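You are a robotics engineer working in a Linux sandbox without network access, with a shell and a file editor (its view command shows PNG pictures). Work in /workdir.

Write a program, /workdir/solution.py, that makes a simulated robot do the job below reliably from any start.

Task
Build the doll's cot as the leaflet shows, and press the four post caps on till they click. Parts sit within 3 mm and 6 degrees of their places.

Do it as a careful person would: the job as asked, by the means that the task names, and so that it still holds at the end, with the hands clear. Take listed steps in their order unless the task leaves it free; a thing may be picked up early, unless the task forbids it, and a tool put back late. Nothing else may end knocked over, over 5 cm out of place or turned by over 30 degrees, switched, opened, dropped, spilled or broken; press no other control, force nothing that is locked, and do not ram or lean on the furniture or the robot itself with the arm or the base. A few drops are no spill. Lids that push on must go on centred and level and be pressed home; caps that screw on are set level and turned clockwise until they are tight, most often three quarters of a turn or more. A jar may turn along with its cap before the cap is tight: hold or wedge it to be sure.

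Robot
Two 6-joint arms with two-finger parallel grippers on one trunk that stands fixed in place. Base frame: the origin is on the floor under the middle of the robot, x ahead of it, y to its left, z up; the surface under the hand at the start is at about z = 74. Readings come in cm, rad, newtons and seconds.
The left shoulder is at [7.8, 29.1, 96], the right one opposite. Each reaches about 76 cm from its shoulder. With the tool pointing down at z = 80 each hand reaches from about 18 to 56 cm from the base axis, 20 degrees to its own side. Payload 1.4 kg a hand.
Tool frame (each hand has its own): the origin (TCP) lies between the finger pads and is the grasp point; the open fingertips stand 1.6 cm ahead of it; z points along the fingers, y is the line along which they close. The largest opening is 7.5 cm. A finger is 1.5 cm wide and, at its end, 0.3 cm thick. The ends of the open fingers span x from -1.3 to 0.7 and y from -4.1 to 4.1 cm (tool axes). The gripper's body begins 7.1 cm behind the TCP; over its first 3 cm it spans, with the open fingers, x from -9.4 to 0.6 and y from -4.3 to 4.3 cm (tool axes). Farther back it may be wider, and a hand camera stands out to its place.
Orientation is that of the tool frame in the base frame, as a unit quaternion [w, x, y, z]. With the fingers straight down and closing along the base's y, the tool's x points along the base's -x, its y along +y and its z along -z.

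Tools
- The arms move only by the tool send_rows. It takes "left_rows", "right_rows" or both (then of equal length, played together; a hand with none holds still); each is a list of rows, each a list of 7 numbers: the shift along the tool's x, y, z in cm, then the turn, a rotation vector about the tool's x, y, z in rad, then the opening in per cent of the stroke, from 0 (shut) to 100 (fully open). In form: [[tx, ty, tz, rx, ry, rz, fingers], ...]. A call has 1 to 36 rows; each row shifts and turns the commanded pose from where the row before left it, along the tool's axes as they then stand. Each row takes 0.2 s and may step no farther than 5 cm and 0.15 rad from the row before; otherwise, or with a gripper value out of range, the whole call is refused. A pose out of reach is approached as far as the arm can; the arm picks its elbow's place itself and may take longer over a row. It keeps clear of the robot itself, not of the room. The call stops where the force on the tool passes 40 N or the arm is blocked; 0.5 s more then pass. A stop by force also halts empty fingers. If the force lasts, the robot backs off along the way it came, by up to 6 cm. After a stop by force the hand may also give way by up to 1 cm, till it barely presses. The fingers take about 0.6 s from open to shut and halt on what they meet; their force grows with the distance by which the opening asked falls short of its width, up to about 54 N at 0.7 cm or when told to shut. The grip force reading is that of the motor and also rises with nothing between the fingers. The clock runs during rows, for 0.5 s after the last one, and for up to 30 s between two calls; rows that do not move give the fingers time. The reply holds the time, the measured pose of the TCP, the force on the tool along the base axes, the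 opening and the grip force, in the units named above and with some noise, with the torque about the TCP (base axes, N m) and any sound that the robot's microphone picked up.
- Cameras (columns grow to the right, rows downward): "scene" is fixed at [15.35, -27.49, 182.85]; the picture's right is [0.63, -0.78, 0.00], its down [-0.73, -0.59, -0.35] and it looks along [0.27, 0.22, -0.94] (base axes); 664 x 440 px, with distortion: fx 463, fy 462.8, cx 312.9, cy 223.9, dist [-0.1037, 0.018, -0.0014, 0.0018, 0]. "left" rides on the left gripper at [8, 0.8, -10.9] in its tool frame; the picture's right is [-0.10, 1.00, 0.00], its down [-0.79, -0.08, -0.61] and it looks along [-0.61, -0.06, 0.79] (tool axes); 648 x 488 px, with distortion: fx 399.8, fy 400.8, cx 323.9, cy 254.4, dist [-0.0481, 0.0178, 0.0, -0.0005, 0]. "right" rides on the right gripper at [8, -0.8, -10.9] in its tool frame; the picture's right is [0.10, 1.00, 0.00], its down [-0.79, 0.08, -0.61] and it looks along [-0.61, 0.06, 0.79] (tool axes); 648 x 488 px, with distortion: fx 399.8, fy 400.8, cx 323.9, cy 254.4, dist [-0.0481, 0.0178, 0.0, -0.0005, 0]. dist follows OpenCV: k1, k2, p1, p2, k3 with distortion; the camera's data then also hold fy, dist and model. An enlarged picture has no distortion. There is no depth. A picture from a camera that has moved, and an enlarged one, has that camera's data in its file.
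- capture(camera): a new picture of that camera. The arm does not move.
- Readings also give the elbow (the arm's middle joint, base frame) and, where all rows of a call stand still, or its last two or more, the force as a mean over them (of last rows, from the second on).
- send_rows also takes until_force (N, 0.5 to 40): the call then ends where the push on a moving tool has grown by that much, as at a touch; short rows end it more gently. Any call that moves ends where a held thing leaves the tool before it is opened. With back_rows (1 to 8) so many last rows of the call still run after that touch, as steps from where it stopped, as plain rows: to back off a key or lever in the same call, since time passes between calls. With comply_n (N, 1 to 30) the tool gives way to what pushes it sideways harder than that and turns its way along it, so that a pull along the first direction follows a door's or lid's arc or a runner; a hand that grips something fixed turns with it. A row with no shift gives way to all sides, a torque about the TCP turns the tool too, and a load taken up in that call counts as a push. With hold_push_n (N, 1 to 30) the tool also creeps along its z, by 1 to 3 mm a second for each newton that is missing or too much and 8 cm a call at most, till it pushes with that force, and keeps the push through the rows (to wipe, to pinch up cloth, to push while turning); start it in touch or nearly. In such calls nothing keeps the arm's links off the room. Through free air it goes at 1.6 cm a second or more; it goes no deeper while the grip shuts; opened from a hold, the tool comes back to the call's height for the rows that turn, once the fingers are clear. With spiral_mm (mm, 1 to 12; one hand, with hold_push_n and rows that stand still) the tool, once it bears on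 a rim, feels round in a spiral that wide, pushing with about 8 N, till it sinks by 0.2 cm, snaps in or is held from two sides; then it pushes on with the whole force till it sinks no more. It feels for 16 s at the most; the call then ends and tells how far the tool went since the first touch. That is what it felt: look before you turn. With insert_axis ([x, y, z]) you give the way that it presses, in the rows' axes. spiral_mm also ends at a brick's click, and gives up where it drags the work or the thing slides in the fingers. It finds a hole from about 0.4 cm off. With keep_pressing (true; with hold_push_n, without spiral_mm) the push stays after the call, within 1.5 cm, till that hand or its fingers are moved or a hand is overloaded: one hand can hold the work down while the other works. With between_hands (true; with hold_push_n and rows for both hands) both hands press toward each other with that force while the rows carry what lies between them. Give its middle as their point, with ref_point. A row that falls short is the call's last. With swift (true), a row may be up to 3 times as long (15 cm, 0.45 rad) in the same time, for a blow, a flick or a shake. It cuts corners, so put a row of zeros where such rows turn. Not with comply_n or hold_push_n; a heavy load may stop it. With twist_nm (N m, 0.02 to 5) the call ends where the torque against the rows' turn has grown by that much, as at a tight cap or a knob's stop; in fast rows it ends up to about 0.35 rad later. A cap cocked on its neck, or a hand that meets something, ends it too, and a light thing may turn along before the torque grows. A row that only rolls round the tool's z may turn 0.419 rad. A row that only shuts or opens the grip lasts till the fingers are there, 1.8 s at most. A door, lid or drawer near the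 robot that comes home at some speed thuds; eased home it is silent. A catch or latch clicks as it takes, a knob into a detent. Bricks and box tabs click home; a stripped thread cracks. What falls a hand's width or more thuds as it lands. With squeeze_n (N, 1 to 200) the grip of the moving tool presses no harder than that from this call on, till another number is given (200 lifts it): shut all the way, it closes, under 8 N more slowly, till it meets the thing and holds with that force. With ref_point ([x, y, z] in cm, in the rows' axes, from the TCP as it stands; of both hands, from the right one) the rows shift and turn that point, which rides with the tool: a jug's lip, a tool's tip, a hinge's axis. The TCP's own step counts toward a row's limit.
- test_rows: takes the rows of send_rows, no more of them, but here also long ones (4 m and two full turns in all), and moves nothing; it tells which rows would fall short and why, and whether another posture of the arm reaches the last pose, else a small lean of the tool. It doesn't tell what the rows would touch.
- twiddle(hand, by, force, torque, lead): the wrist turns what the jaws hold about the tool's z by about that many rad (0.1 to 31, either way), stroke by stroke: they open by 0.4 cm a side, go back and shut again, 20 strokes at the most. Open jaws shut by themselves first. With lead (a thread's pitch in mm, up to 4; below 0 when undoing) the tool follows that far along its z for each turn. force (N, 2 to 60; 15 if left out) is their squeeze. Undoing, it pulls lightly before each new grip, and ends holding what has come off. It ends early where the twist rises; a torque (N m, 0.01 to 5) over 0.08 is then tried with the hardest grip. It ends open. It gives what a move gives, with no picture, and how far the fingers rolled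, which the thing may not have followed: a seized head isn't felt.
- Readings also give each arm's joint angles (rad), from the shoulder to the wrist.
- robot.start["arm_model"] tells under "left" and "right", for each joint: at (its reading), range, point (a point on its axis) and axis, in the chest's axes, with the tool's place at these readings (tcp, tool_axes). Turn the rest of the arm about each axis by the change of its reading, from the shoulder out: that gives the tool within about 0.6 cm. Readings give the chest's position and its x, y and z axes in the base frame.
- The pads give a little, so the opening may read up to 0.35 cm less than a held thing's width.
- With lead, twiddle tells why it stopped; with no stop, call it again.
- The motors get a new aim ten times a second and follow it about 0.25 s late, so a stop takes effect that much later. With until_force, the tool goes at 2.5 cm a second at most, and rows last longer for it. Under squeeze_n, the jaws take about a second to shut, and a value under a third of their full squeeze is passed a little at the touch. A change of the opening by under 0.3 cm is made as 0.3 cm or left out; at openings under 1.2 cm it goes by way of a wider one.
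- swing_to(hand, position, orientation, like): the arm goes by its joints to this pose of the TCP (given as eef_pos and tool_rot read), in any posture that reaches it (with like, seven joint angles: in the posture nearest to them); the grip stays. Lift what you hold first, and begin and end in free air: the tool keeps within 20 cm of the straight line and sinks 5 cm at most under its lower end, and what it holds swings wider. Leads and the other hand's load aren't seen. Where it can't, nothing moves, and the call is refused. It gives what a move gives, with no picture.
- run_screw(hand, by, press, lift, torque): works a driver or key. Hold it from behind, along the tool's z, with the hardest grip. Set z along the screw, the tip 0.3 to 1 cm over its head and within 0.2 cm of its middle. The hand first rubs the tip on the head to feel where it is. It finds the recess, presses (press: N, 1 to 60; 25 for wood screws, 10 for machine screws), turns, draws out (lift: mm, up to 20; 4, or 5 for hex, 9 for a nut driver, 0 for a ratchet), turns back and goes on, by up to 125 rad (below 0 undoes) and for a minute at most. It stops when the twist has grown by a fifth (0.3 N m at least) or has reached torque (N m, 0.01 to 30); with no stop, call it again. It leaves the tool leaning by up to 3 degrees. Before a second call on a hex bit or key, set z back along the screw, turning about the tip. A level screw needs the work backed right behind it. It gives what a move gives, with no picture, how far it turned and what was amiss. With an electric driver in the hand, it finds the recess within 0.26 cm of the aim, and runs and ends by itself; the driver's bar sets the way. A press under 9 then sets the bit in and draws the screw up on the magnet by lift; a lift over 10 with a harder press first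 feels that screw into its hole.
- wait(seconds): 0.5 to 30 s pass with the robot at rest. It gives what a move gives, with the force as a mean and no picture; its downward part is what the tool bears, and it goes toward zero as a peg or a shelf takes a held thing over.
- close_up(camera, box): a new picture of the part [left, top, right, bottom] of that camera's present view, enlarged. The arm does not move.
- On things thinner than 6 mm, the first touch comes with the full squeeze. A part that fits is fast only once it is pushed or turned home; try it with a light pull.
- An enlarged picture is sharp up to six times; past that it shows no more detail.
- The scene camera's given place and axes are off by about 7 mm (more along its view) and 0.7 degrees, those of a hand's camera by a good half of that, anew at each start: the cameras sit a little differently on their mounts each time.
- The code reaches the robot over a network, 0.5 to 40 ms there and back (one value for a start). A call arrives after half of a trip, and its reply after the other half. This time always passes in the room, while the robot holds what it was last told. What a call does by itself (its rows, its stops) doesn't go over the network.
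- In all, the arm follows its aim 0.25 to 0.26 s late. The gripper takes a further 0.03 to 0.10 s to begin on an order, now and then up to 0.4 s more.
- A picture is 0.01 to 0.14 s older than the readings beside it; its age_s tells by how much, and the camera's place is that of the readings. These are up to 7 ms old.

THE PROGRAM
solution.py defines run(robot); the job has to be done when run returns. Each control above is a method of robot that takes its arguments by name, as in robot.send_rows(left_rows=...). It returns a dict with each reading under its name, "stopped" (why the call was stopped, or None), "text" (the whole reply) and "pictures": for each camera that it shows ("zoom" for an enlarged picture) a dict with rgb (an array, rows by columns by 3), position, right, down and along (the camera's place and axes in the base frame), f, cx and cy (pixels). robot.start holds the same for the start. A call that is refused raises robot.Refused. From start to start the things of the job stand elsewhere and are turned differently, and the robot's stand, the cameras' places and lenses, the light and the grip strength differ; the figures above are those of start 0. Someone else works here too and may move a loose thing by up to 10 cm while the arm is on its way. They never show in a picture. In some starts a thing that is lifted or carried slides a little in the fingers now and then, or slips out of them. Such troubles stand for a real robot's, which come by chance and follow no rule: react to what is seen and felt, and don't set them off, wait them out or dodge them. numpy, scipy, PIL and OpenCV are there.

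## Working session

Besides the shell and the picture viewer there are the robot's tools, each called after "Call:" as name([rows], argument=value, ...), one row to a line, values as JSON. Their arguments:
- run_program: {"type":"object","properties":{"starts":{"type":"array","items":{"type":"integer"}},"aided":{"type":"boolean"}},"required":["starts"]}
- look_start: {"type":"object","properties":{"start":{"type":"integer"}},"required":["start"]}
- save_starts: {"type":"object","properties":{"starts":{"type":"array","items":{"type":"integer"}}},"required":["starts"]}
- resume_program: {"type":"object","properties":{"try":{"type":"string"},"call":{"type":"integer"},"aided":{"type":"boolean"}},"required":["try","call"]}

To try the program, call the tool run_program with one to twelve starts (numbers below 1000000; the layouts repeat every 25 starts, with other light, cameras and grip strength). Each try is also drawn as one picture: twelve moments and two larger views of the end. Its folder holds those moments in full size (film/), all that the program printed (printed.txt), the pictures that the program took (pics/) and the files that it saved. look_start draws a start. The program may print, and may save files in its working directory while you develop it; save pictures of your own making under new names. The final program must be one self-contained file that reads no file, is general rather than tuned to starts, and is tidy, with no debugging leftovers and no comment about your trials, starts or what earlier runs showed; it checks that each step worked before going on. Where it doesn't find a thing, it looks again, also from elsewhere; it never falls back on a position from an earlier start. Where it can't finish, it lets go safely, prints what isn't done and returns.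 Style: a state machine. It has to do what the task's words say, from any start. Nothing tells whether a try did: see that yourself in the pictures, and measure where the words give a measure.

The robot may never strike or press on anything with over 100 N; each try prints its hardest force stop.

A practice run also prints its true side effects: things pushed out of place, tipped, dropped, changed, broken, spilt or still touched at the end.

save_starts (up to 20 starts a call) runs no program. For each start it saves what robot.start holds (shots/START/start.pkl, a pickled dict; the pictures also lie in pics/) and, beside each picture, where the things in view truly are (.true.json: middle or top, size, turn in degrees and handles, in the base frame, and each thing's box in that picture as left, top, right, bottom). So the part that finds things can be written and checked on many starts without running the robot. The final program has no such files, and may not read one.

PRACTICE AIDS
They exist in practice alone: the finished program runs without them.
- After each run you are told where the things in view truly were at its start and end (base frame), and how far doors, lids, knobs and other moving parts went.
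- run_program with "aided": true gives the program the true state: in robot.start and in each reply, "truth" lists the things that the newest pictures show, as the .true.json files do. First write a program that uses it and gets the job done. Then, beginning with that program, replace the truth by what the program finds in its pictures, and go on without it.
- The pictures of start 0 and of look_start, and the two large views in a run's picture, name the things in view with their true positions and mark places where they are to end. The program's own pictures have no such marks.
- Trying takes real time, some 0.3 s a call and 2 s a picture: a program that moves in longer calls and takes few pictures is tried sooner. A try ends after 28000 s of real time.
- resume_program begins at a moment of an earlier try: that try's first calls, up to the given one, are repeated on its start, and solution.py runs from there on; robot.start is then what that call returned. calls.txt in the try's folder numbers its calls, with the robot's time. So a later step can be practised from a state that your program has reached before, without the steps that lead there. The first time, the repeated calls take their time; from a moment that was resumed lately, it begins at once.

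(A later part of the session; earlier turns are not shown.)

```bash
cd /workdir && cat src/a_geom.py | sed -n 60,200p; cat src/b_solid.py src/c_parts.py
```

```text
    return math.atan2(T[1, 0], T[0, 0])


def wrap(angle, period=2 * math.pi):
    return (angle + period / 2) % period - period / 2


def unit(v):
    v = np.asarray(v, float)
    return v / np.maximum(np.linalg.norm(v, axis=-1, keepdims=True), 1e-12)


def norm(v):
    return float(np.linalg.norm(v))


def moved(poses, by):
    """A pose or a stack of poses, shifted along the room's axes."""
    poses = np.array(poses)
    poses[..., :3, 3] += by
    return poses


def raised(poses, height):
    return moved(poses, (0, 0, height))


def between(A, B, share):
    """The pose that lies a share of the way from A to B."""
    T = A @ turn(*(share * rotvec(inv(A) @ B)))
    T[:3, 3] = A[:3, 3] + share * (B[:3, 3] - A[:3, 3])
    return T


DOWN = pose(np.diag([-1.0, 1.0, -1.0]))


def tool_pose(at, heading, pitch=0.0):
    """The tool with level jaws: its camera faces the heading, its fingers lean that way by pitch."""
    return flat(*at, heading) @ turn(y=-pitch) @ DOWN


# ---------------------------------------------------------------- the arms' build

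SIDE = {"left": -1.0, "right": 1.0}
UPPER_ARM, FOREARM, FOREARM_KINK = 26.4, math.hypot(24.5, 6.0), math.atan2(6.0, 24.5)
WRIST_DROP = 7.4
WRIST_IN_TOOL = np.array([-4.4, 0.0, -16.63])
JOINT_LOW = np.array([-1.5, -1.2, 0.25, -1.53, 0.45, -2.05])
JOINT_HIGH = np.array([2.0, 2.05, 2.75, 1.53, 2.69, 2.05])


def shoulder(hand):
    return np.array([6.0, -30.0 * SIDE[hand], 96.0])


def hinge(axis, angle, at=(0, 0, 0)):
    """A step followed by a turn about one of the three axes, for one angle or a stack of them."""
    T = np.tile(shift(*at), (*np.shape(angle), 1, 1))
    i, j = (axis + 1) % 3, (axis + 2) % 3
    T[..., i, i] = T[..., j, j] = np.cos(angle)
    T[..., j, i], T[..., i, j] = np.sin(angle), -np.sin(angle)
    return T


def chain(hand, q):
    """The six joints' points and axes, and the tool's pose, for one posture or a stack of them."""
    s, q, right_angle = SIDE[hand], np.moveaxis(np.asarray(q, float), -1, 0), math.pi / 2
    T, points, axes = np.eye(4), [], []
    for axis, sign, angle, step in ((2, s, q[0], shoulder(hand)), (1, 1, q[1], (2, 0, 0)),
                                    (1, 1, q[2] - right_angle, (0, 0, UPPER_ARM)), (1, 1, q[3] - right_angle, (24.5, 0, 6)),
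                                    (0, -s, q[4] - right_angle, (0, 0, -WRIST_DROP)), (2, -s, q[5], (0, 0, 0))):
        T = T @ hinge(axis, sign * angle, step)
        points.append(T[..., :3, 3])
        axes.append(sign * T[..., :3, axis])
    return np.stack(points, -2), np.stack(axes, -2), T @ (DOWN @ shift(*-WRIST_IN_TOOL))


def forward(hand, q):
    return chain(hand, q)[2]


def jacobian(hand, q, point):
    """The shift of a point that rides with the tool, and the tool's turn, for each joint's turn."""
    points, axes, _ = chain(hand, q)
    return np.vstack([np.cross(axes, point - points).T, axes.T])


def inverse(hand, T):
    """Joint angles for a pose or a stack of poses; where it is out of reach, the arm is stretched."""
    s = SIDE[hand]
    R = T[..., :3, :3]
    w = T[..., :3, 3] + R @ WRIST_IN_TOOL - shoulder(hand)
    az = np.arctan2(w[..., 1], w[..., 0])
    c, n = np.cos(az)[..., None], np.sin(az)[..., None]
    M = R * [-1, 1, -1]
    m0, m1 = c * M[..., 0, :] + n * M[..., 1, :], c * M[..., 1, :] - n * M[..., 0, :]
    lean = np.arctan2(m0[..., 2], M[..., 2, 2])
    sway = -np.arcsin(np.clip(m1[..., 2], -1, 1))
    roll = np.arctan2(m1[..., 0], m1[..., 1])
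    dx = np.hypot(w[..., 0], w[..., 1]) - 2 + WRIST_DROP * np.sin(lean)
    dz = w[..., 2] + WRIST_DROP * np.cos(lean)
    span = np.hypot(dx, dz)
    bend = np.arccos(np.clip((span ** 2 - UPPER_ARM ** 2 - FOREARM ** 2) / (2 * UPPER_ARM * FOREARM), -1, 1))
    q1 = np.arctan2(dx, dz) - np.arctan2(FOREARM * np.sin(bend), UPPER_ARM + FOREARM * np.cos(bend))
    q2 = bend + FOREARM_KINK
    return np.stack([s * az, q1, q2, lean + math.pi - q1 - q2, math.pi / 2 - s * sway, -s * roll], -1)


def room(q):
    """How far a posture is from the arm's limits, in about cm."""
    span = np.sqrt(UPPER_ARM ** 2 + FOREARM ** 2 + 2 * UPPER_ARM * FOREARM * np.cos(q[..., 2] - FOREARM_KINK))
    return np.minimum(15 * np.minimum(q - JOINT_LOW, JOINT_HIGH - q).min(-1), UPPER_ARM + FOREARM - span)


# ---------------------------------------------------------------- solids

WOOD, HOLE, BLUE, YELLOW, PINK, GREEN, WHITE, BROWN, METAL = range(9)
NOTHING = -1


class Solid:
    """A convex piece of one material, with sample points along its edges."""

    def __init__(self, corners, material, drawn=True, pitch=0.3):
        corners = np.asarray(corners, float)
        hull = ConvexHull(corners)
        self.material, self.corners = material, corners[hull.vertices]
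        self.planes = np.unique(np.round(hull.equations, 5) + 0.0, axis=0)
        self.middle = (corners.min(0) + corners.max(0)) / 2
        self.radius = np.linalg.norm(corners - self.middle, axis=1).max()
        samples = []
        for face, (simplex, others) in enumerate(zip(hull.simplices, hull.neighbors)):
            for k, other in enumerate(others):
                n0, n1 = hull.equations[face, :3], hull.equations[other, :3]
                if drawn and other > face and n0 @ n1 < 0.99995:
                    a, b = corners[np.delete(simplex, k)]
                    count = max(1, round(norm(b - a) / pitch))
                    samples += [np.r_[a + (b - a) * (i + 0.5) / count, unit(b - a), n0, n1] for i in range(count)]
        self.samples = np.array(samples).reshape(-1, 12)

    def depth(self, origin, rays):
        """How far each unit ray runs before it meets the solid."""
        slope = rays @ self.planes[:, :3].T
        slope[np.abs(slope) < 1e-9] = 1e-9
        t = -(self.planes[:, :3] @ origin + self.planes[:, 3]) / slope
        enter, leave = np.where(slope < 0, t, 0).max(1), np.where(slope > 0, t, np.inf).min(1)
        return np.where(enter < leave, enter, np.inf)


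class Body:
    """A rigid thing made of solids. Its square edges count as creases if it is one plain piece, holes aside."""

    def __init__(self, solids):
        self.solids = solids
        self.samples = np.vstack([s.samples for s in solids])
        self.materials = np.concatenate([np.full(len(s.samples), s.material) for s in solids])
        plain = sum(s.material != HOLE for s in solids) == 1
        self.creases = plain & (self.materials != HOLE) & ((self.samples[:, 6:9] * self.samples[:, 9:]).sum(1) < 0.3)
        self.corners = np.vstack([s.corners for s in solids])
        self.middles, self.radii = np.array([s.middle for s in solids]), np.array([s.radius for s in solids])


def box(xs, ys, zs, material, **options):
    return Solid(list(itertools.product(xs, ys, zs)), material, **options)


def round_solid(x, y, profile, material, sides=20, **options):
    """An upright solid of revolution from (radius, height) pairs."""
    a = np.arange(sides) * 2 * math.pi / sides
    grow = 2 / (1 + math.cos(math.pi / sides))
    rings = [np.c_[x + r * grow * np.cos(a), y + r * grow * np.sin(a), np.full(sides, z)] for r, z in profile]
    return Solid(np.vstack(rings), material, **options)


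def hole(x, y, z, radius):
    return round_solid(x, y, [(radius, z - 0.02), (radius, z + 0.004)], HOLE, sides=14)


def cast(scene, rays):
    """Depth and material of what each ray from the camera meets in a list of (body, pose in the camera)."""
    depth, material = np.full(len(rays), np.inf), np.full(len(rays), NOTHING)
    for body, T in scene:
        origin, local = inv(T)[:3, 3], rays @ T[:3, :3]
        to_middles = body.middles - origin
        passing = (to_middles ** 2).sum(1)[:, None] - (to_middles @ local.T) ** 2 < body.radii[:, None] ** 2
        for k in np.flatnonzero(passing.any(1)):
            near = np.flatnonzero(passing[k])
            found = body.solids[k].depth(origin, local[near])
            nearer = found < depth[near]
            depth[near[nearer]], material[near[nearer]] = found[nearer], body.solids[k].material
    return depth, material


# ---------------------------------------------------------------- the kit

TABLE = 74.0
BOTH = (-1, 1)
POST_X, POST_Y, POST_TOP, PIN_TOP, RAIL_TOP = 11.9, 6.4, 13.5, 16.0, 5.0
HOLES_X = (-6.9, -2.3, 2.3, 6.9)
TENON = 1.2


def block(xs, ys, zs, rounding=0.0):
    """The room that a piece takes: its middle, its half sizes, and a radius round its upright edges."""
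    spans = np.array([xs, ys, zs], float)
    return np.r_[spans.mean(1), abs(spans[:, 1] - spans[:, 0]) / 2, rounding]


def column(x, y, zs, radius):
    return block((x, x), (y, y), zs, radius)


class Kind:
    """A sort of thing: how it looks and the room it takes. Its origin is under its middle."""

    def __init__(self, name, material, solids, blocks, symmetry=math.pi):
        self.name, self.material, self.body, self.symmetry = name, material, Body(solids), symmetry
        self.blocks = np.array(blocks)
        self.half = abs(self.body.corners).max(0)[:2]
        self.height = self.body.corners[:, 2].max()


def frame_kind():
    solids, blocks = [], []
    for s in BOTH:
        side, end = ((-10.9, 10.9), (s * 5.3, s * 7.5), (3, RAIL_TOP)), ((s * 10.8, s * 13), (-5.4, 5.4), (3, RAIL_TOP))
        solids += [box(*side, WOOD), box(*end, WOOD), box((-10.9, 10.9), (s * 4.3, s * 5.3), (3, 3.8), WOOD)]
        blocks += [block(*side), block(*end), block((-10.9, 10.9), (s * 4.3, s * 5.3), (3, 4.5))]
    for sx, sy in itertools.product(BOTH, BOTH):
        x, y, wide = sx * POST_X, sy * POST_Y, (sx * 10.8, sx * 13)
        solids += [box(wide, (sy * 5.3, sy * 7.5), (0, RAIL_TOP), WOOD),
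                   box(wide, (sy * 5.83, sy * 7.5), (RAIL_TOP, POST_TOP), WOOD),
                   round_solid(x, y, [(0.4, POST_TOP), (0.4, PIN_TOP - 0.15), (0.25, PIN_TOP)], WOOD)]
        solids += [box((x + k * 0.37, x + k * 1.1), (sy * 5.3, sy * 5.83), (RAIL_TOP, POST_TOP), WOOD) for k in BOTH]
        solids += [box((sx * a, sx * b), (sy * 4.3, sy * 5.3), (3.8, 4.5), WOOD) for a, b in ((1.87, 4.93), (8.67, 10.8))]
        solids += [hole(sx * h, y, RAIL_TOP, 0.4) for h in HOLES_X[2:]]
        blocks += [block(wide, (sy * 5.3, sy * 7.5), (0, POST_TOP)), column(x, y, (POST_TOP, PIN_TOP), 0.4)]
    return Kind("frame", WOOD, solids, blocks)


def board_kind(name, material, side, top):
    def height(y):
        return top - (top - side) * (y / 5.75) ** 2

    outline = [(-5.75, 0), (5.75, 0)] + [(y, height(y)) for y in np.linspace(-5.75, 5.75, 13)]
    blocks = [block((-0.3, 0.3), (-y, y), (0, height(y - 1.0))) for y in (5.75, 4.4, 2.6)]
    return Kind(name, material, [Solid([(0.3 * s, y, z) for s in BOTH for y, z in outline], material)], blocks)


def plain_kind(name, material, x, y, height, extra=()):
    spans = (-x, x), (-y, y), (0, height)
    return Kind(name, material, [box(*spans, material), *extra], [block(*spans)])


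FRAME = frame_kind()
PLOT = plain_kind("plot", WOOD, 13.0, 7.5, PIN_TOP)
SLAT = plain_kind("slat", BLUE, 1.8, 5.2, 1.0)
RAIL = plain_kind("top rail", WOOD, 13.0, 1.1, 1.4, [hole(x, 0, 1.4, 0.42) for x in (-POST_X, *HOLES_X, POST_X)])
HEADBOARD = board_kind("headboard", PINK, 7.85, 10.8)
FOOTBOARD = board_kind("footboard", GREEN, 6.05, 7.85)
SPINDLE = Kind("spindle", WHITE,
               [round_solid(0, 0, profile, WHITE, pitch=0.2) for profile in
                ([(0.25, 0), (0.4, 0.15), (0.4, TENON)], [(0.62, TENON), (0.62, 9.65)], [(0.4, 9.65), (0.4, 10.55), (0.25, 10.7)])],
               [column(0, 0, (0, 10.7), 0.62)], symmetry=0.0)
CAP = Kind("post cap", YELLOW, [round_solid(0, 0, [(1.15, 0), (1.15, 1.52), (0.93, 2.09), (0.41, 2.4)], YELLOW, pitch=0.15)],
           [column(0, 0, (0, 2.4), 1.15)], symmetry=0.0)
STAND = plain_kind("spindle stand", BROWN, 4.69, 8.91, 2.5)
RACK = plain_kind("board rack", BROWN, 6.0, 4.0, 2.6)
SHEET = [apply(turn(y=0.53), (x, y, z)) for x in (0, 0.3) for y in (-21, 21) for z in (0.2, 30)]
LEAFLET = Kind("leaflet", WHITE, [Solid(SHEET, WHITE)],
               [block((0.586 * z - 0.3, 16), (-21, 21), (z, z + 2)) for z in range(0, 26, 2)], symmetry=2 * math.pi)
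STAND_PLACES = [shift(x, y, 1.3) for x in (-2.5, 2.5) for y in (-6.75, -2.25, 2.25, 6.75)]
RACK_PLACES = {HEADBOARD: shift(-3.8, 0, 0.8), FOOTBOARD: shift(3.8, 0, 0.8)}

# ---------------------------------------------------------------- the hand

FULL_OPENING = 7.5
MOUNT = {"left": from_vec([8.0, 0.8, -10.9, -0.498, -0.548, 1.604]),
         "right": from_vec([8.0, -0.8, -10.9, -0.532, -0.484, 1.415])}
# Sections of a finger: z, front x, back x, and outer and inner y from the pad's face.
FINGER_SECTIONS = np.array([(1.6, 0.45, -0.34, 0.22, 0.0), (1.5, 0.62, -0.75, 0.265, 0.0), (-1.04, 0.55, -2.82, 0.766, 0.056),
                            (-4.2, 0.62, -5.86, 2.01, 0.31), (-7.1, 0.62, -9.4, 2.4, 0.45)])


HEEL = ((-5.6, -4.7), (-6.5, -5.3), (-7.4, -5.8), (-8.3, -6.2))  # where the back of a finger juts out beyond those sections


def finger_body(side):
    rings = [[(x, side * y, z) for x in (front, back) for y in (outer, inner)] for z, front, back, outer, inner in FINGER_SECTIONS]
    return [Solid(rings[i] + rings[i + 1], METAL, drawn=i < 3, pitch=0.12) for i in range(4)]


FINGERS = {side: Body(finger_body(side)) for side in BOTH}
PALM = Body([box((-9.4, 0.6), (-4.3, 4.3), (-10, -6.4), METAL, drawn=False)])


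def hand_scene(mount, opening):
    """The fingers and the palm as their own camera sees them."""
    tool = inv(mount)
    return [(FINGERS[side], tool @ shift(y=side * opening / 2)) for side in BOTH] + [(PALM, tool)]


def finger_balls():
    """Balls (x, y, z, radius) that fill the finger on the +y side of a shut hand."""
    balls, z = [], 1.48
    while z > -7:
        front, back, outer, inner = (np.interp(-z, -FINGER_SECTIONS[:, 0], FINGER_SECTIONS[:, k]) for k in range(1, 5))
        radius = (outer - inner) / 2
        pitch = max(0.5, 1.3 * radius)
        balls += [(x, inner + radius, z, radius) for x in np.linspace(front - radius, back + radius, 1 + int((front - back) / pitch))]
        z -= pitch
    return np.array(balls + [(x, 1.45, z, 1.0) for x, z in HEEL])


FINGER_BALLS = finger_balls()
PALM_BALLS = np.array([(x, y, -7.75, 0.85) for x in np.linspace(-8.6, -0.2, 8) for y in np.linspace(-3.55, 3.55, 6)]
                      + [(-7.9, y, -9.6, 1.6) for y in (-1, 1)]
                      + [(-4.4, 0, z, r) for z, r in ((-9.8, 3.2), (-12, 3.4), (-15, 3.6), (-18, 4.5), (-23, 4.5))]
                      + [(x, 0, -12, 1.3) for x in (0.5, 2.5, 4.5, 6.5)])


def hand_balls(hand, opening):
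    finger = FINGER_BALLS + [0, opening / 2, 0, 0]
    return np.vstack([finger, finger * [1, -1, 1, 1], PALM_BALLS, np.r_[apply(MOUNT[hand], (0, 0, -1.2)), 2.1]])


def guarded(balls):
    """The balls of a hand that the robot keeps clear of its own body: not those of the fingers' backs."""
    return balls[(balls[:, 0] > -0.7) | (balls[:, 2] < -7.1)]


def skin_balls(kind, place):
    """Points about 1.2 cm apart on the faces of a kind's blocks, as balls."""
    balls = []
    for x, y, z, *half, rounding in kind.blocks:
        half[2] = max(half[2] - rounding, 0.0)
        grid = np.array(list(itertools.product(*(np.linspace(-h, h, 1 + math.ceil(2 * h / 1.2)) for h in half))))
        skin = grid[(abs(grid) > np.array(half) - 1e-6).any(1)]
        balls.append(np.c_[apply(place, skin + [x, y, z]), np.full(len(skin), rounding)])
    return np.vstack(balls)


# ---------------------------------------------------------------- things and the room between them

TRUNK = Kind("trunk", METAL, PALM.solids,
             [block((-10, 8), (-38, 38), (0, 27)), block((0, 17.0), (-44, 44), (5, 6.5))] + [column(6, 30 * s, (0, 27), 9.0) for s in BOTH])
HAND = Kind("hand", METAL, PALM.solids,
            [block((-0.9 * (2.2 - z), 0.7), (-5, 5), (z, z + 1)) for z in np.arange(-5, 1)]
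            + [block((-12, 3), (-8, 8), (-12, -4.5)), column(-4.4, 0, (-30, -12), 7.5), block((0, 13), (-5.5, 5.5), (-16.5, -7))])
FOREARM_TUBE = Kind("forearm", METAL, PALM.solids, [column(0, 0, (-6, FOREARM + 6), 8.0)])


class Thing:
    """Something of a kind, placed in the room or on a parent: another thing or a hand. It may be `slack` off its place."""

    def __init__(self, kind, place=None, parent=None, slack=0.0):
        self.kind, self.place, self.parent, self.slack = kind, place, parent, slack

    @property
    def pose(self):
        return self.place if self.parent is None else self.parent.pose @ self.place

    @property
    def root(self):
        """The thing that it stands on or in, else itself."""
        return self.parent if isinstance(self.parent, Thing) else self


BODY = [Thing(TRUNK, shift(z=TABLE))]


def clearance(poses, balls, things, enough=4.0):
    """For each of a stack of poses, the least gap between the balls that ride with it and the things, up to `enough`."""
    poses = np.reshape(poses, (-1, 4, 4))
    points = (balls[:, :3] @ poses[:, :3, :3].transpose(0, 2, 1) + poses[:, None, :3, 3]).reshape(-1, 3)
    radii, gaps = np.tile(balls[:, 3], len(poses)), np.full(len(points), float(enough))
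    for thing in things:
        T, blocks = thing.pose, thing.kind.blocks
        outer = blocks[:, 3:6] + blocks[:, 6:] * [1, 1, 0]
        low, high = (blocks[:, :3] - outer).min(0), (blocks[:, :3] + outer).max(0)
        middle, half = apply(T, (low + high) / 2), abs(T[:3, :3]) @ (high - low) / 2
        near = np.flatnonzero(abs(points[:, 0] - middle[0]) - radii < half[0] + enough)
        for axis in (1, 2):
            near = near[abs(points[near, axis] - middle[axis]) - radii[near] < half[axis] + enough]
        if len(near):
            local = (points[near] - T[:3, 3]) @ T[:3, :3]
            for piece in blocks:
                x, y, z = (abs(local - piece[:3]) - piece[3:6]).T
                side = np.hypot(np.maximum(x, 0), np.maximum(y, 0)) + np.minimum(np.maximum(x, y), 0) - piece[6]
                gap = np.hypot(np.maximum(side, 0), np.maximum(z, 0)) + np.minimum(np.maximum(side, z), 0)
                gaps[near] = np.minimum(gaps[near], gap - radii[near] - thing.slack)
    return gaps.reshape(len(poses), len(balls)).min(1)


def height_over_table(poses, balls):
    poses = np.reshape(poses, (-1, 4, 4))
    return (poses[:, 2, :3] @ balls[:, :3].T + poses[:, 2, 3:] - balls[:, 3]).min(1) - TABLE
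```

```bash
cd /workdir && cat src/d_pic.py src/e_calib.py; cat tools/devwrap.py
```

```text
# ---------------------------------------------------------------- pictures


def ramp(value, zero, one):
    return np.clip((value - zero) / (one - zero), 0, 1)


def chroma(rgb):
    """Warmth (red over blue), greenness and brightness, all logarithmic."""
    r, g, b = np.moveaxis(np.log(np.maximum(rgb, 0) + 6), -1, 0)
    return r - b, g - (r + b) / 2, (r + g + b) / 3


class Picture:
    """A picture with its lens."""

    def __init__(self, data, grey=None):
        self.rgb = np.asarray(data["rgb"], np.float32)
        self.height, self.width = self.rgb.shape[:2]
        self.f = np.array([data["f"], data.get("fy", data["f"])], float)
        self.centre = np.array([data["cx"], data["cy"]], float)
        self.dist = np.asarray(data.get("dist", np.zeros(5)), float)
        self.grey = self.find_grey() if grey is None else grey
        self.masks = {}

    def find_grey(self):
        """The colour cast, taken from the many grey things in view."""
        warm, green, bright = chroma(cv2.resize(self.rgb, None, fx=0.2, fy=0.2, interpolation=cv2.INTER_AREA))
        grey = np.array([-0.08, 0.02])
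        for width in (0.3, 0.15, 0.12):
            near = (abs(warm - grey[0]) < width) & (abs(green - grey[1]) < 0.08) & (bright < 5.4)
            if near.any():
                grey = np.array([np.median(warm[near]), np.median(green[near])])
        return grey

    def bend(self, xy):
        k1, k2, p1, p2, k3 = self.dist
        x, y = xy[..., 0], xy[..., 1]
        r2 = np.minimum(x * x + y * y, 2.0)
        k = 1 + r2 * (k1 + r2 * (k2 + r2 * k3))
        return np.stack([x * k + 2 * p1 * x * y + p2 * (r2 + 2 * x * x),
                         y * k + 2 * p2 * x * y + p1 * (r2 + 2 * y * y)], -1)

    def project(self, points):
        return self.bend(points[..., :2] / np.maximum(points[..., 2:], 0.5)) * self.f + self.centre

    def rays(self, pixels):
        bent = (np.asarray(pixels, float) - self.centre) / self.f
        xy = bent.copy()
        for _ in range(6):
            xy += bent - self.bend(xy)
        return unit(np.concatenate([xy, np.ones_like(xy[..., :1])], -1))

    def inside(self, pixels, margin=0.0):
        return ((pixels >= margin) & (pixels <= [self.width - 1 - margin, self.height - 1 - margin])).all(-1)

    def sample(self, pixels):
        at = np.asarray(pixels, np.float32)
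        return cv2.remap(self.rgb, at[..., 0], at[..., 1], cv2.INTER_CUBIC, borderMode=cv2.BORDER_REPLICATE)

    def likeness(self, material, rgb):
        """Grows by about one from the surroundings to the material."""
        warm, green, bright = chroma(rgb)
        warm, green = warm - self.grey[0], green - self.grey[1]
        if material == WOOD:
            return ramp(warm, 0.12, 0.45) * ramp(green, -0.1, -0.02)
        if material == BROWN:
            return ramp(warm, 0.1, 0.35) * ramp(green, -0.2, -0.12)
        if material == BLUE:
            return ramp(warm, -0.1, -0.27)
        if material == YELLOW:
            return ramp(warm, 0.2, 0.5) * ramp(green - 0.15 * warm, 0.03, 0.09)
        if material == PINK:
            return ramp(green, -0.06, -0.16)
        if material == GREEN:
            return ramp(green - 0.3 * np.maximum(warm, 0), 0.05, 0.14)
        tint = np.minimum(np.hypot(np.maximum(abs(warm) - 0.1, 0), 2 * np.maximum(abs(green) - 0.03, 0)), 0.5)
        if material == WHITE:
            return 1.6 * bright - 2.5 * tint
        if material == METAL:
            return -1.6 * bright - 2.0 * tint
        return -1.2 * bright

    def mask(self, material, shrink):
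        """The likeness of each pixel of a picture that is so many times smaller."""
        if (material, shrink) not in self.masks:
            small = cv2.resize(self.rgb, None, fx=1 / shrink, fy=1 / shrink, interpolation=cv2.INTER_AREA)
            self.masks[material, shrink] = cv2.GaussianBlur(self.likeness(material, small).astype(np.float32), (0, 0), 0.8)
        return self.masks[material, shrink]

    def cover(self, scene, shrink):
        """Which pixels of a picture that is so many times smaller the scene's bodies cover."""
        covered = np.zeros((self.height // shrink, self.width // shrink), np.uint8)
        for body, T in scene:
            for solid in body.solids:
                corners = apply(T, solid.corners)
                if (corners[:, 2] > 1).sum() > 2:
                    pixels = np.clip(self.project(corners[corners[:, 2] > 1]), -3000, 3000) / shrink
                    cv2.fillConvexPoly(covered, cv2.convexHull(pixels.astype(np.int32)), 1)
        return cv2.dilate(covered, np.ones((3, 3), np.uint8)) > 0


class Outline:
    """Points on the visible edges of one body of a scene, and where the picture shows them.

    They lie on its silhouette and its creases. The `faint` ones have the same material on both sides.
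    """

    def __init__(self, picture, scene, index, most=700):
        body, T = scene[index]
        self.picture, self.index = picture, index
        points, normals = apply(T, body.samples[:, :3]), body.samples[:, 6:].reshape(-1, 2, 3) @ T[:3, :3].T
        facing = (np.einsum("nij,nj->ni", normals, points) < 0).sum(1)
        creases = body.creases & (facing == 2)
        pixels = picture.project(points)
        keep = np.flatnonzero(((facing == 1) | creases) & (points[:, 2] > 2) & picture.inside(pixels, 4))
        if len(keep) > 3 * most:
            keep = keep[np.linspace(0, len(keep) - 1, 3 * most).astype(int)]
        points, pixels, creases = points[keep], pixels[keep], creases[keep]
        along = unit(picture.project(points + 0.02 * body.samples[keep, 3:6] @ T[:3, :3].T) - pixels)
        across = along[:, ::-1] * [1, -1]
        across *= np.where(((picture.project(points + 0.02 * normals[keep].sum(1)) - pixels) * across).sum(1) < 0, -1, 1)[:, None]
        probes = np.vstack([pixels + d * across for d in (-0.3, -2.0 - 2.0 * creases[:, None], 1.0, 3.0 + creases[:, None])])
        depth, material = (v.reshape(4, -1) for v in cast(scene, picture.rays(probes)))
        own = body.materials[keep]
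        seen = (depth[0] > np.linalg.norm(points, axis=1) - 0.9) & (material[:2] == own).all(0)
        alike, behind = material[2:] == own, depth[2:].min(0) - np.minimum(depth[0], 1e3)
        seen &= (behind > -0.9) & np.where(creases, alike.all(0), ~alike.any(0) | (behind > 1.5))
        self.points, self.materials, self.faint = body.samples[keep[seen], :3], own[seen], alike.any(0)[seen]
        self.blur = np.hypot(0.9, 0.025 * picture.f[0] / points[seen, 2])
        self.pixels, self.across = pixels[seen], across[seen]
        self.found, self.coloured, self.targets = np.zeros(seen.sum(), bool), np.zeros(seen.sum(), bool), self.pixels

    def search(self, reach):
        """Looks across each point, up to reach pixels, for where its material ends, else for any sharp edge."""
        if not len(self.points):
            return self
        step, half = 0.5, int(2 * reach) + 9
        offsets = np.arange(-half, half + 1) * step
        at = self.pixels[:, None] + offsets[:, None] * self.across[:, None]
        aside = self.across[:, None, ::-1] * [1, -1]
        rgb = sum(self.picture.sample(at + k * aside) for k in (-1, 0, 1)) / 3
        like = np.zeros(rgb.shape[:2])
        for material in np.unique(self.materials):
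            like[self.materials == material] = self.picture.likeness(material, rgb[self.materials == material])
        like, logs = (ndimage.gaussian_filter1d(v, 1.0, axis=1) for v in (like, np.log(np.maximum(rgb, 0) + 20)))
        drop = (like[:, 6:-12] - like[:, 12:-6]) * ~self.faint[:, None]
        sharp = np.linalg.norm(1.5 * (logs[:, 6:-12] - logs[:, 12:-6]) - 0.5 * (logs[:, :-18] - logs[:, 18:]), axis=2)
        usable = self.picture.inside(at[:, 9:-9], 2)
        strength = (np.tanh(drop) + 0.4 * np.tanh(sharp / 0.2)) * usable * np.exp(-0.5 * (offsets[9:-9] / (reach + 1)) ** 2)
        rows, best = np.arange(len(at)), strength.argmax(1)
        self.coloured = (usable & (drop > 0.3))[rows, best]
        self.found = self.coloured | (usable & (sharp > 0.09) & (drop > -0.3))[rows, best]
        window = rgb[rows[:, None], best[:, None] + np.arange(2, 17)]
        contrast = unit(window[:, 1:4].mean(1) - window[:, -4:-1].mean(1))
        slope = np.maximum(-np.diff(np.einsum("nkc,nc->nk", window, contrast), axis=1), 0)
        places, middle = np.arange(-6.5, 7) * step, np.zeros(len(best))
        for _ in range(3):
            weight = slope ** 2 * np.exp(-0.5 * ((places - middle[:, None]) / 1.3) ** 2) + 1e-9
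            middle = weight @ places / weight.sum(1)
        self.targets = self.pixels + (offsets[best + 9] + middle)[:, None] * self.across
        return self

    def misses(self, T):
        """How far the found edges lie from the body's outline at this pose; one is what blur and rounded edges explain."""
        return ((self.picture.project(apply(T, self.points)) - self.targets) * self.across).sum(1) / self.blur


def joined(outlines, name):
    return np.concatenate([getattr(outline, name) for outline in outlines])


class Fit:
    """Moves the first bodies of `scene_of(x)` till their outlines lie on the picture's edges.

    x is drawn to zero with the spreads `sigma`; `reaches` are the search widths in turn. `share` is the part of
    the outlines that the picture confirms, `colour` the part that has the right colour too, and `support` the
    share for the way of moving that is confirmed least.
    """

    def __init__(self, picture, scene_of, sigma, reaches=(12, 6, 3, 2), tracked=1, start=None):
        sigma = np.asarray(sigma, float)
        self.x = np.zeros(len(sigma)) if start is None else start
        held = np.diag(sigma ** -2.0)
        for reach in reaches:
            scene = scene_of(self.x)
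            self.outlines = [Outline(picture, scene, i).search(reach) for i in range(tracked)]
            found, coloured, faint = (joined(self.outlines, name) for name in ("found", "coloured", "faint"))
            trust, miss = np.where(coloured, 0.25, 0.1 * found), self.misses(scene)
            slope = np.array([self.misses(scene_of(self.x + 1e-4 * e)) - miss for e in np.diag(sigma)]).T / (1e-4 * sigma)
            for scale in (reach / 2, reach / 4, max(reach / 6, 0.5)):
                weight = trust / (1 + (miss / scale) ** 2) ** 2 / max(scale, 1.0) ** 2
                self.info = slope.T @ (slope * weight[:, None]) + held
                self.x = self.x - np.linalg.solve(self.info, slope.T @ (weight * miss) + held @ self.x)
                miss = self.misses(scene_of(self.x))
        self.scene = scene_of(self.x)
        hit = found & (abs(miss) < 1.2)
        due = hit | ~faint
        self.count, self.hits, self.share = due.sum(), hit.sum(), hit.sum() / max(due.sum(), 1)
        self.colour = (hit & coloured).sum() / max((~faint).sum(), 1)
        self.support = linalg.eigh(slope[hit].T @ slope[hit] + held, slope[due].T @ slope[due] + held, eigvals_only=True)[0]

    def misses(self, scene):
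        return np.concatenate([o.misses(scene[o.index][1]) for o in self.outlines])

    def good(self, count, share=0.5, support=0.2):
        return self.count >= count and self.share >= share and self.colour >= 0.75 * share and self.support >= support


def slide(picture, scene, reach=60, rolls=(0.0,), shrink=2, tracked=1):
    """The turn before the camera that best lays the first bodies' outlines on their colours, and its score."""
    outlines = [Outline(picture, scene, i, most=200) for i in range(tracked)]
    pixels, across, materials, faint = (joined(outlines, name) for name in ("pixels", "across", "materials", "faint"))
    used = np.flatnonzero((materials != HOLE) & ~faint)
    if len(used) < 10:
        return np.eye(4), 0.0
    used = used[np.linspace(0, len(used) - 1, min(len(used), 500 // shrink)).astype(int)]
    pixels, across, materials = pixels[used], across[used], materials[used]
    r = max(int(reach / shrink), 1)
    pad = r + 80 // shrink
    masks = {material: np.pad(picture.mask(material, shrink), pad, mode="edge") for material in set(materials)}
    middle, best = pixels.mean(0), (-np.inf,)

    def patch(material, at):
        return masks[material][at[1] - r:at[1] + r + 1, at[0] - r:at[0] + r + 1]

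    for roll in rolls:
        R = turn(z=roll)[:2, :2]
        turned = middle + (pixels - middle) @ R.T
        inner, outer = (((turned + 0.5 + d * shrink * across @ R.T) // shrink).astype(int) + pad for d in (-1.4, 1.4))
        score = sum(np.minimum(patch(m, i) - patch(m, o), 1) for m, i, o in zip(materials, inner, outer)) / len(used)
        v, u = np.unravel_index(score.argmax(), score.shape)
        if score[v, u] > best[0]:
            best = (float(score[v, u]), roll, middle + shrink * np.array([u - r, v - r]))
    score, roll, reached = best
    was, now = picture.rays(middle), picture.rays(reached)
    return turn(*(now * roll)) @ turn(*np.cross(was, now)), score


# ---------------------------------------------------------------- calibration

OFFSETS, SAGS, PLAYS, MOUNTING = slice(0, 6), slice(6, 9), slice(9, 15), slice(15, 21)
BASE, SKEW, STRETCH = slice(21, 24), slice(24, 27), 27
PLAY_SPREAD = np.array([0.0025, 0.0013, 0.0013, 0.0015, 0.0015, 0.0015])
ARM_SPREAD = np.r_[0.012, 0.01, 0.012, 0.06, 0.04, 0.05, [0.005] * 3, PLAY_SPREAD, 0.25, 0.25, 0.45, [0.005] * 3,
                   1.3, 0.5, 0.4, [0.25] * 3, 0.2]


class Calibration:
    """A Kalman filter for how the hands and their cameras truly lie, where the frame stands and how a part is held.

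    Each arm has joint offsets, sag under its weight, play that lasts till a joint moves, its camera's seat,
    a shift of its base, a shift that turns with the shoulder, and a change of the tool's length.
    """

    ARMS, FRAME, HELD = {"left": slice(0, 28), "right": slice(28, 56)}, slice(56, 59), slice(59, 65)

    def __init__(self):
        self.x, self.P = np.zeros(65), np.diag(np.r_[ARM_SPREAD, ARM_SPREAD, np.ones(9)] ** 2)
        self.posture, self.gripped = {hand: np.zeros(6) for hand in SIDE}, np.eye(4)
        for hand in SIDE:
            own = self.x[self.ARMS[hand]]
            own[SAGS], own[SKEW], own[STRETCH] = 0.007, (-0.35, 0.2 * SIDE[hand], 0), -0.25

    @staticmethod
    def joint_errors(own, q):
        slopes = np.cumsum(q[..., 1:4], -1) - [0, FOREARM_KINK, 0]
        levers = np.cumsum((np.sin(slopes) * [UPPER_ARM, FOREARM, 15.0])[..., ::-1], -1)[..., ::-1] / 30
        errors = np.zeros_like(q) + own[OFFSETS] + own[PLAYS]
        errors[..., 1:4] += own[SAGS] * levers
        return errors

    @staticmethod
    def shifts(own, hand, q, T):
        return own[BASE] + hinge(2, SIDE[hand] * q[..., 0])[..., :3, :3] @ own[SKEW] + own[STRETCH] * T[..., :3, 2]

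    def tool(self, hand, q, x=None):
        """The tool's true pose for readings, or for a stack of them."""
        own = (self.x if x is None else x)[self.ARMS[hand]]
        T = forward(hand, q + self.joint_errors(own, q))
        return moved(T, self.shifts(own, hand, q, T))

    def solve(self, hand, T):
        """The readings at which the tool truly has a pose, or each of a stack of poses."""
        own = self.x[self.ARMS[hand]]
        q = inverse(hand, moved(T, -self.shifts(own, hand, inverse(hand, T), T)))
        return q - self.joint_errors(own, q - own[OFFSETS])

    def mount(self, hand, x=None):
        return MOUNT[hand] @ from_vec((self.x if x is None else x)[self.ARMS[hand]][MOUNTING])

    def camera(self, hand, q, x=None):
        return self.tool(hand, q, x) @ self.mount(hand, x)

    def frame(self, x=None):
        at_x, at_y, yaw = (self.x if x is None else x)[self.FRAME]
        return flat(at_x, at_y, TABLE, yaw)

    def held(self, x=None):
        """The held part's pose in its tool's axes."""
        return from_vec((self.x if x is None else x)[self.HELD]) @ self.gripped

    def doubt(self, states, spread):
        self.P[states, states] += np.diag(spread) ** 2

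    def restart(self, states, values, spread):
        """Forgets what was known about some states."""
        self.x[states] = values
        self.P[states, :] = self.P[:, states] = 0
        self.doubt(states, spread)

    def put_frame(self, T, spread):
        self.restart(self.FRAME, (T[0, 3], T[1, 3], yaw_of(T)), spread)

    def put_held(self, place, spread):
        self.gripped = place
        self.restart(self.HELD, 0, spread)

    def renew_play(self, hand, q):
        kept = np.ones(len(self.x))
        plays = np.arange(len(self.x))[self.ARMS[hand]][PLAYS]
        kept[plays] = np.exp(-abs(q - self.posture[hand]) / 0.006)
        self.x, self.P = self.x * kept, self.P * np.outer(kept, kept)
        self.P[plays, plays] += (1 - kept[plays] ** 2) * PLAY_SPREAD ** 2
        self.posture[hand] = q

    def slope(self, seen_at, x):
        """How the pose `seen_at(x)` changes with the state, in its own axes."""
        back = inv(seen_at(x))
        changes = [back @ seen_at(x + 1e-5 * e) for e in np.eye(len(x))]
        return np.array([(*D[:3, 3], D[2, 1], D[0, 2], D[1, 0]) for D in changes]).T / 1e-5

    def fit(self, picture, seen_at, scene_at, floor, reaches, first=None, tracked=1):
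        """Fits a pose before the camera that the state predicts, as freely as the state's doubt allows.

        `floor` is what no picture can tell: a shift, a turn, and a share of the distance from the camera.
        """
        expected, H = seen_at(self.x), self.slope(seen_at, self.x)
        farther = floor[2] * np.r_[inv(expected)[:3, 3], 0, 0, 0]
        floor = np.diag(np.repeat(floor[:2], 3) ** 2) + np.outer(farther, farther)
        root = np.linalg.cholesky(H @ self.P @ H.T + floor)
        start = None if first is None else np.linalg.solve(root, to_vec(inv(expected) @ first))
        fit = Fit(picture, lambda u: scene_at(expected @ from_vec(root @ u)), np.ones(6), reaches, tracked, start)
        fit.pose, fit.seen_at, fit.floor = expected @ from_vec(root @ fit.x), seen_at, floor
        fit.doubt = root @ np.linalg.inv(fit.info) @ root.T
        return fit

    def learn(self, fit):
        x = self.x
        for _ in range(2):
            H = self.slope(fit.seen_at, x)
            S = H @ self.P @ H.T + fit.floor
            gain = self.P @ H.T @ np.linalg.inv(S)
            x = self.x + gain @ (to_vec(inv(fit.seen_at(x)) @ fit.pose) + H @ (x - self.x))
        self.x, self.P = x, self.P - gain @ (S - fit.doubt) @ gain.T
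        self.P = (self.P + self.P.T) / 2

    def learn_touch(self, gap_at, spread):
        """Learns that a gap, which `gap_at(x)` works out from the state, is closed."""
        gap = gap_at(self.x)
        H = np.array([gap_at(self.x + 1e-5 * e) - gap for e in np.eye(len(self.x))]) / 1e-5
        gain = self.P @ H / (H @ self.P @ H + spread ** 2)
        self.x, self.P = self.x - gain * gap, self.P - np.outer(gain, H @ self.P)


# ================================================================ development wrapper
import pickle, time, io, base64, traceback, sys
np.set_printoptions(precision=3, suppress=True, linewidth=200)
LOG = open("log.txt", "w")
CALLS = [0]
PICS = [0]
T0 = time.process_time()


def dbg(*a):
    print(f"[{CALLS[0]} p{PICS[0]} {time.process_time() - T0:.0f}s]", *a, file=LOG, flush=True)


class Spy:
    def __init__(s, robot):
        s.robot, s.start, s.Refused, s.truth, s.trace = robot, robot.start, robot.Refused, {}, []

    def __getattr__(s, name):
        def f(**k):
            CALLS[0] += 1
            r = getattr(s.robot, name)(**k)
            if r.get("pictures"):
                PICS[0] += 1
                s.last_truth = r.get("truth")
            if r.get("stopped"):
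                dbg("STOPPED", r["stopped"])
            t = r.get("text", "")
            if r.get("heard"):
                dbg("HEARD", r["heard"])
            if "sound" in t or "short" in t or "click" in t or "thud" in t:
                dbg("TEXT", [l for l in t.split("\n") if any(w in l for w in ("sound", "short", "click", "thud"))])
            return r
        return f


class Pk(pickle.Pickler):
    def persistent_id(s, o):
        if isinstance(o, Spy):
            return "ROBOT"
        if isinstance(o, Picture) and not s.pictures:
            return "NONE"
        if o is NO_FORCE:
            return "NO_FORCE"
        if isinstance(o, Slot):
            return SLOTS.index(o)
        if isinstance(o, (Kind, type)):
            for k, v in globals().items():
                if v is o and k not in ("Rotation", "ConvexHull", "ROBOT"):
                    return k


def dump(job, name, state, pictures=False):
    with open(name, "wb") as f:
        p = Pk(f); p.pictures = pictures; p.dump((job, state, CALLS[0]))


def undump(data, robot):
    u = pickle.Unpickler(io.BytesIO(data))
    u.persistent_load = lambda k: robot if k == "ROBOT" else None if k == "NONE" else SLOTS[k] if isinstance(k, int) else globals()[k]
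    return u.load()


_look = Sight.look
VIEWS = []
def look(self, arm):
    v = _look(self, arm)
    VIEWS.append(dict(pic=PICS[0], call=CALLS[0], hand=v.hand, q=v.q, opening=v.opening, grey=v.picture.grey, x=self.calibration.x.copy(), P=self.calibration.P.copy(), gripped=self.calibration.gripped, readings={k: v for k, v in self.link.readings.items() if k not in ('pictures', 'truth')}, poses=[None if t.root.place is None else t.pose for t in self.kit], truth=self.link.robot.last_truth))
    v.number = PICS[0]
    return v
Sight.look = look

_sf = Sight.sight_frame
def sight_frame(self, view, wide=False):
    f = _sf(self, view, wide)
    dbg("frame in", view.number, view.hand, f and f"{f.count} {f.share:.2f} {f.colour:.2f} {f.support:.2f} x={norm(f.x):.1f}", self.calibration.x[56:59])
    return f
Sight.sight_frame = sight_frame

def truth_error(sight, part):
    """estimated minus true centre of the part, in the frame's axes"""
    th = sight.link.robot.last_truth or []
    F = [t for t in th if t["name"] == "cot frame"]
    if not F:
        return None
    yaw = math.radians(F[0]["yaw"]); own = yaw_of(sight.frame.pose)
    T = flat(*F[0]["centre"][:2], 74, own + wrap(yaw - own, math.pi))
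    mine = apply(inv(sight.frame.pose) @ part.pose, (0, 0, part.kind.height / 2))
    best = min(th, key=lambda t: norm(apply(inv(T), t["centre"]) - mine) + 9 * (t is F[0]))
    return (mine - apply(inv(T), best["centre"])).round(2), best["tilt"]


def fs(f):
    return f and f"n={f.count} {f.share:.2f} {f.colour:.2f} {f.support:.2f} x={norm(f.x):.1f}"
_sh = Sight.sight_held
def sight_held(self, view, part):
    f = _sh(self, view, part)
    dbg("  held in", view.number, fs(f), self.calibration.x[59:], "ERR", truth_error(self, part))
    return f
Sight.sight_held = sight_held
_sl = Sight.sight_loose
def sight_loose(self, view, root, wide=True):
    f = _sl(self, view, root, wide)
    dbg("  loose", root.kind.name, view.number, fs(f))
    return f
Sight.sight_loose = sight_loose


def run(robot):
    spy = Spy(robot)
    if RESUME:
        job, state, CALLS[0] = undump(base64.b64decode(RESUME), spy)
        state = getattr(job, state)
    else:
        job = Job(spy)
        state = job.survey
    try:
        while state:
            p = getattr(job, "errand", None)
            dbg("==", state.__name__, *([p.arm.hand, p.thing.kind.name, p.thing.pose[:2, 3].round(), "to", p.target[:3, 3].round(1), f"pitch {math.acos(min(1, -p.grasp[2, 2])):.2f} at", p.grasp[:3, 3].round(1), f"cost {p.cost:.1f}"] if p and state.__name__ in ("approach", "hand_over", "carry") else []))
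            dump(job, f"state_{CALLS[0]:04d}_{state.__name__}.pk", state.__name__)
            if STOP(job, state) or time.time() - W0 > 3300:
                break
            state = job.step(state) if hasattr(job, "step") else state()
    except Exception:
        dbg(traceback.format_exc())
        print("EXC", traceback.format_exc()[-300:])
    dump(job, "state_end.pk", state and state.__name__)
    pickle.dump(VIEWS, open("views.pk", "wb"))
    dbg("end")
    END(job)


RESUME = None
STOP = lambda job, state: False
END = lambda job: None
W0 = time.time()
```

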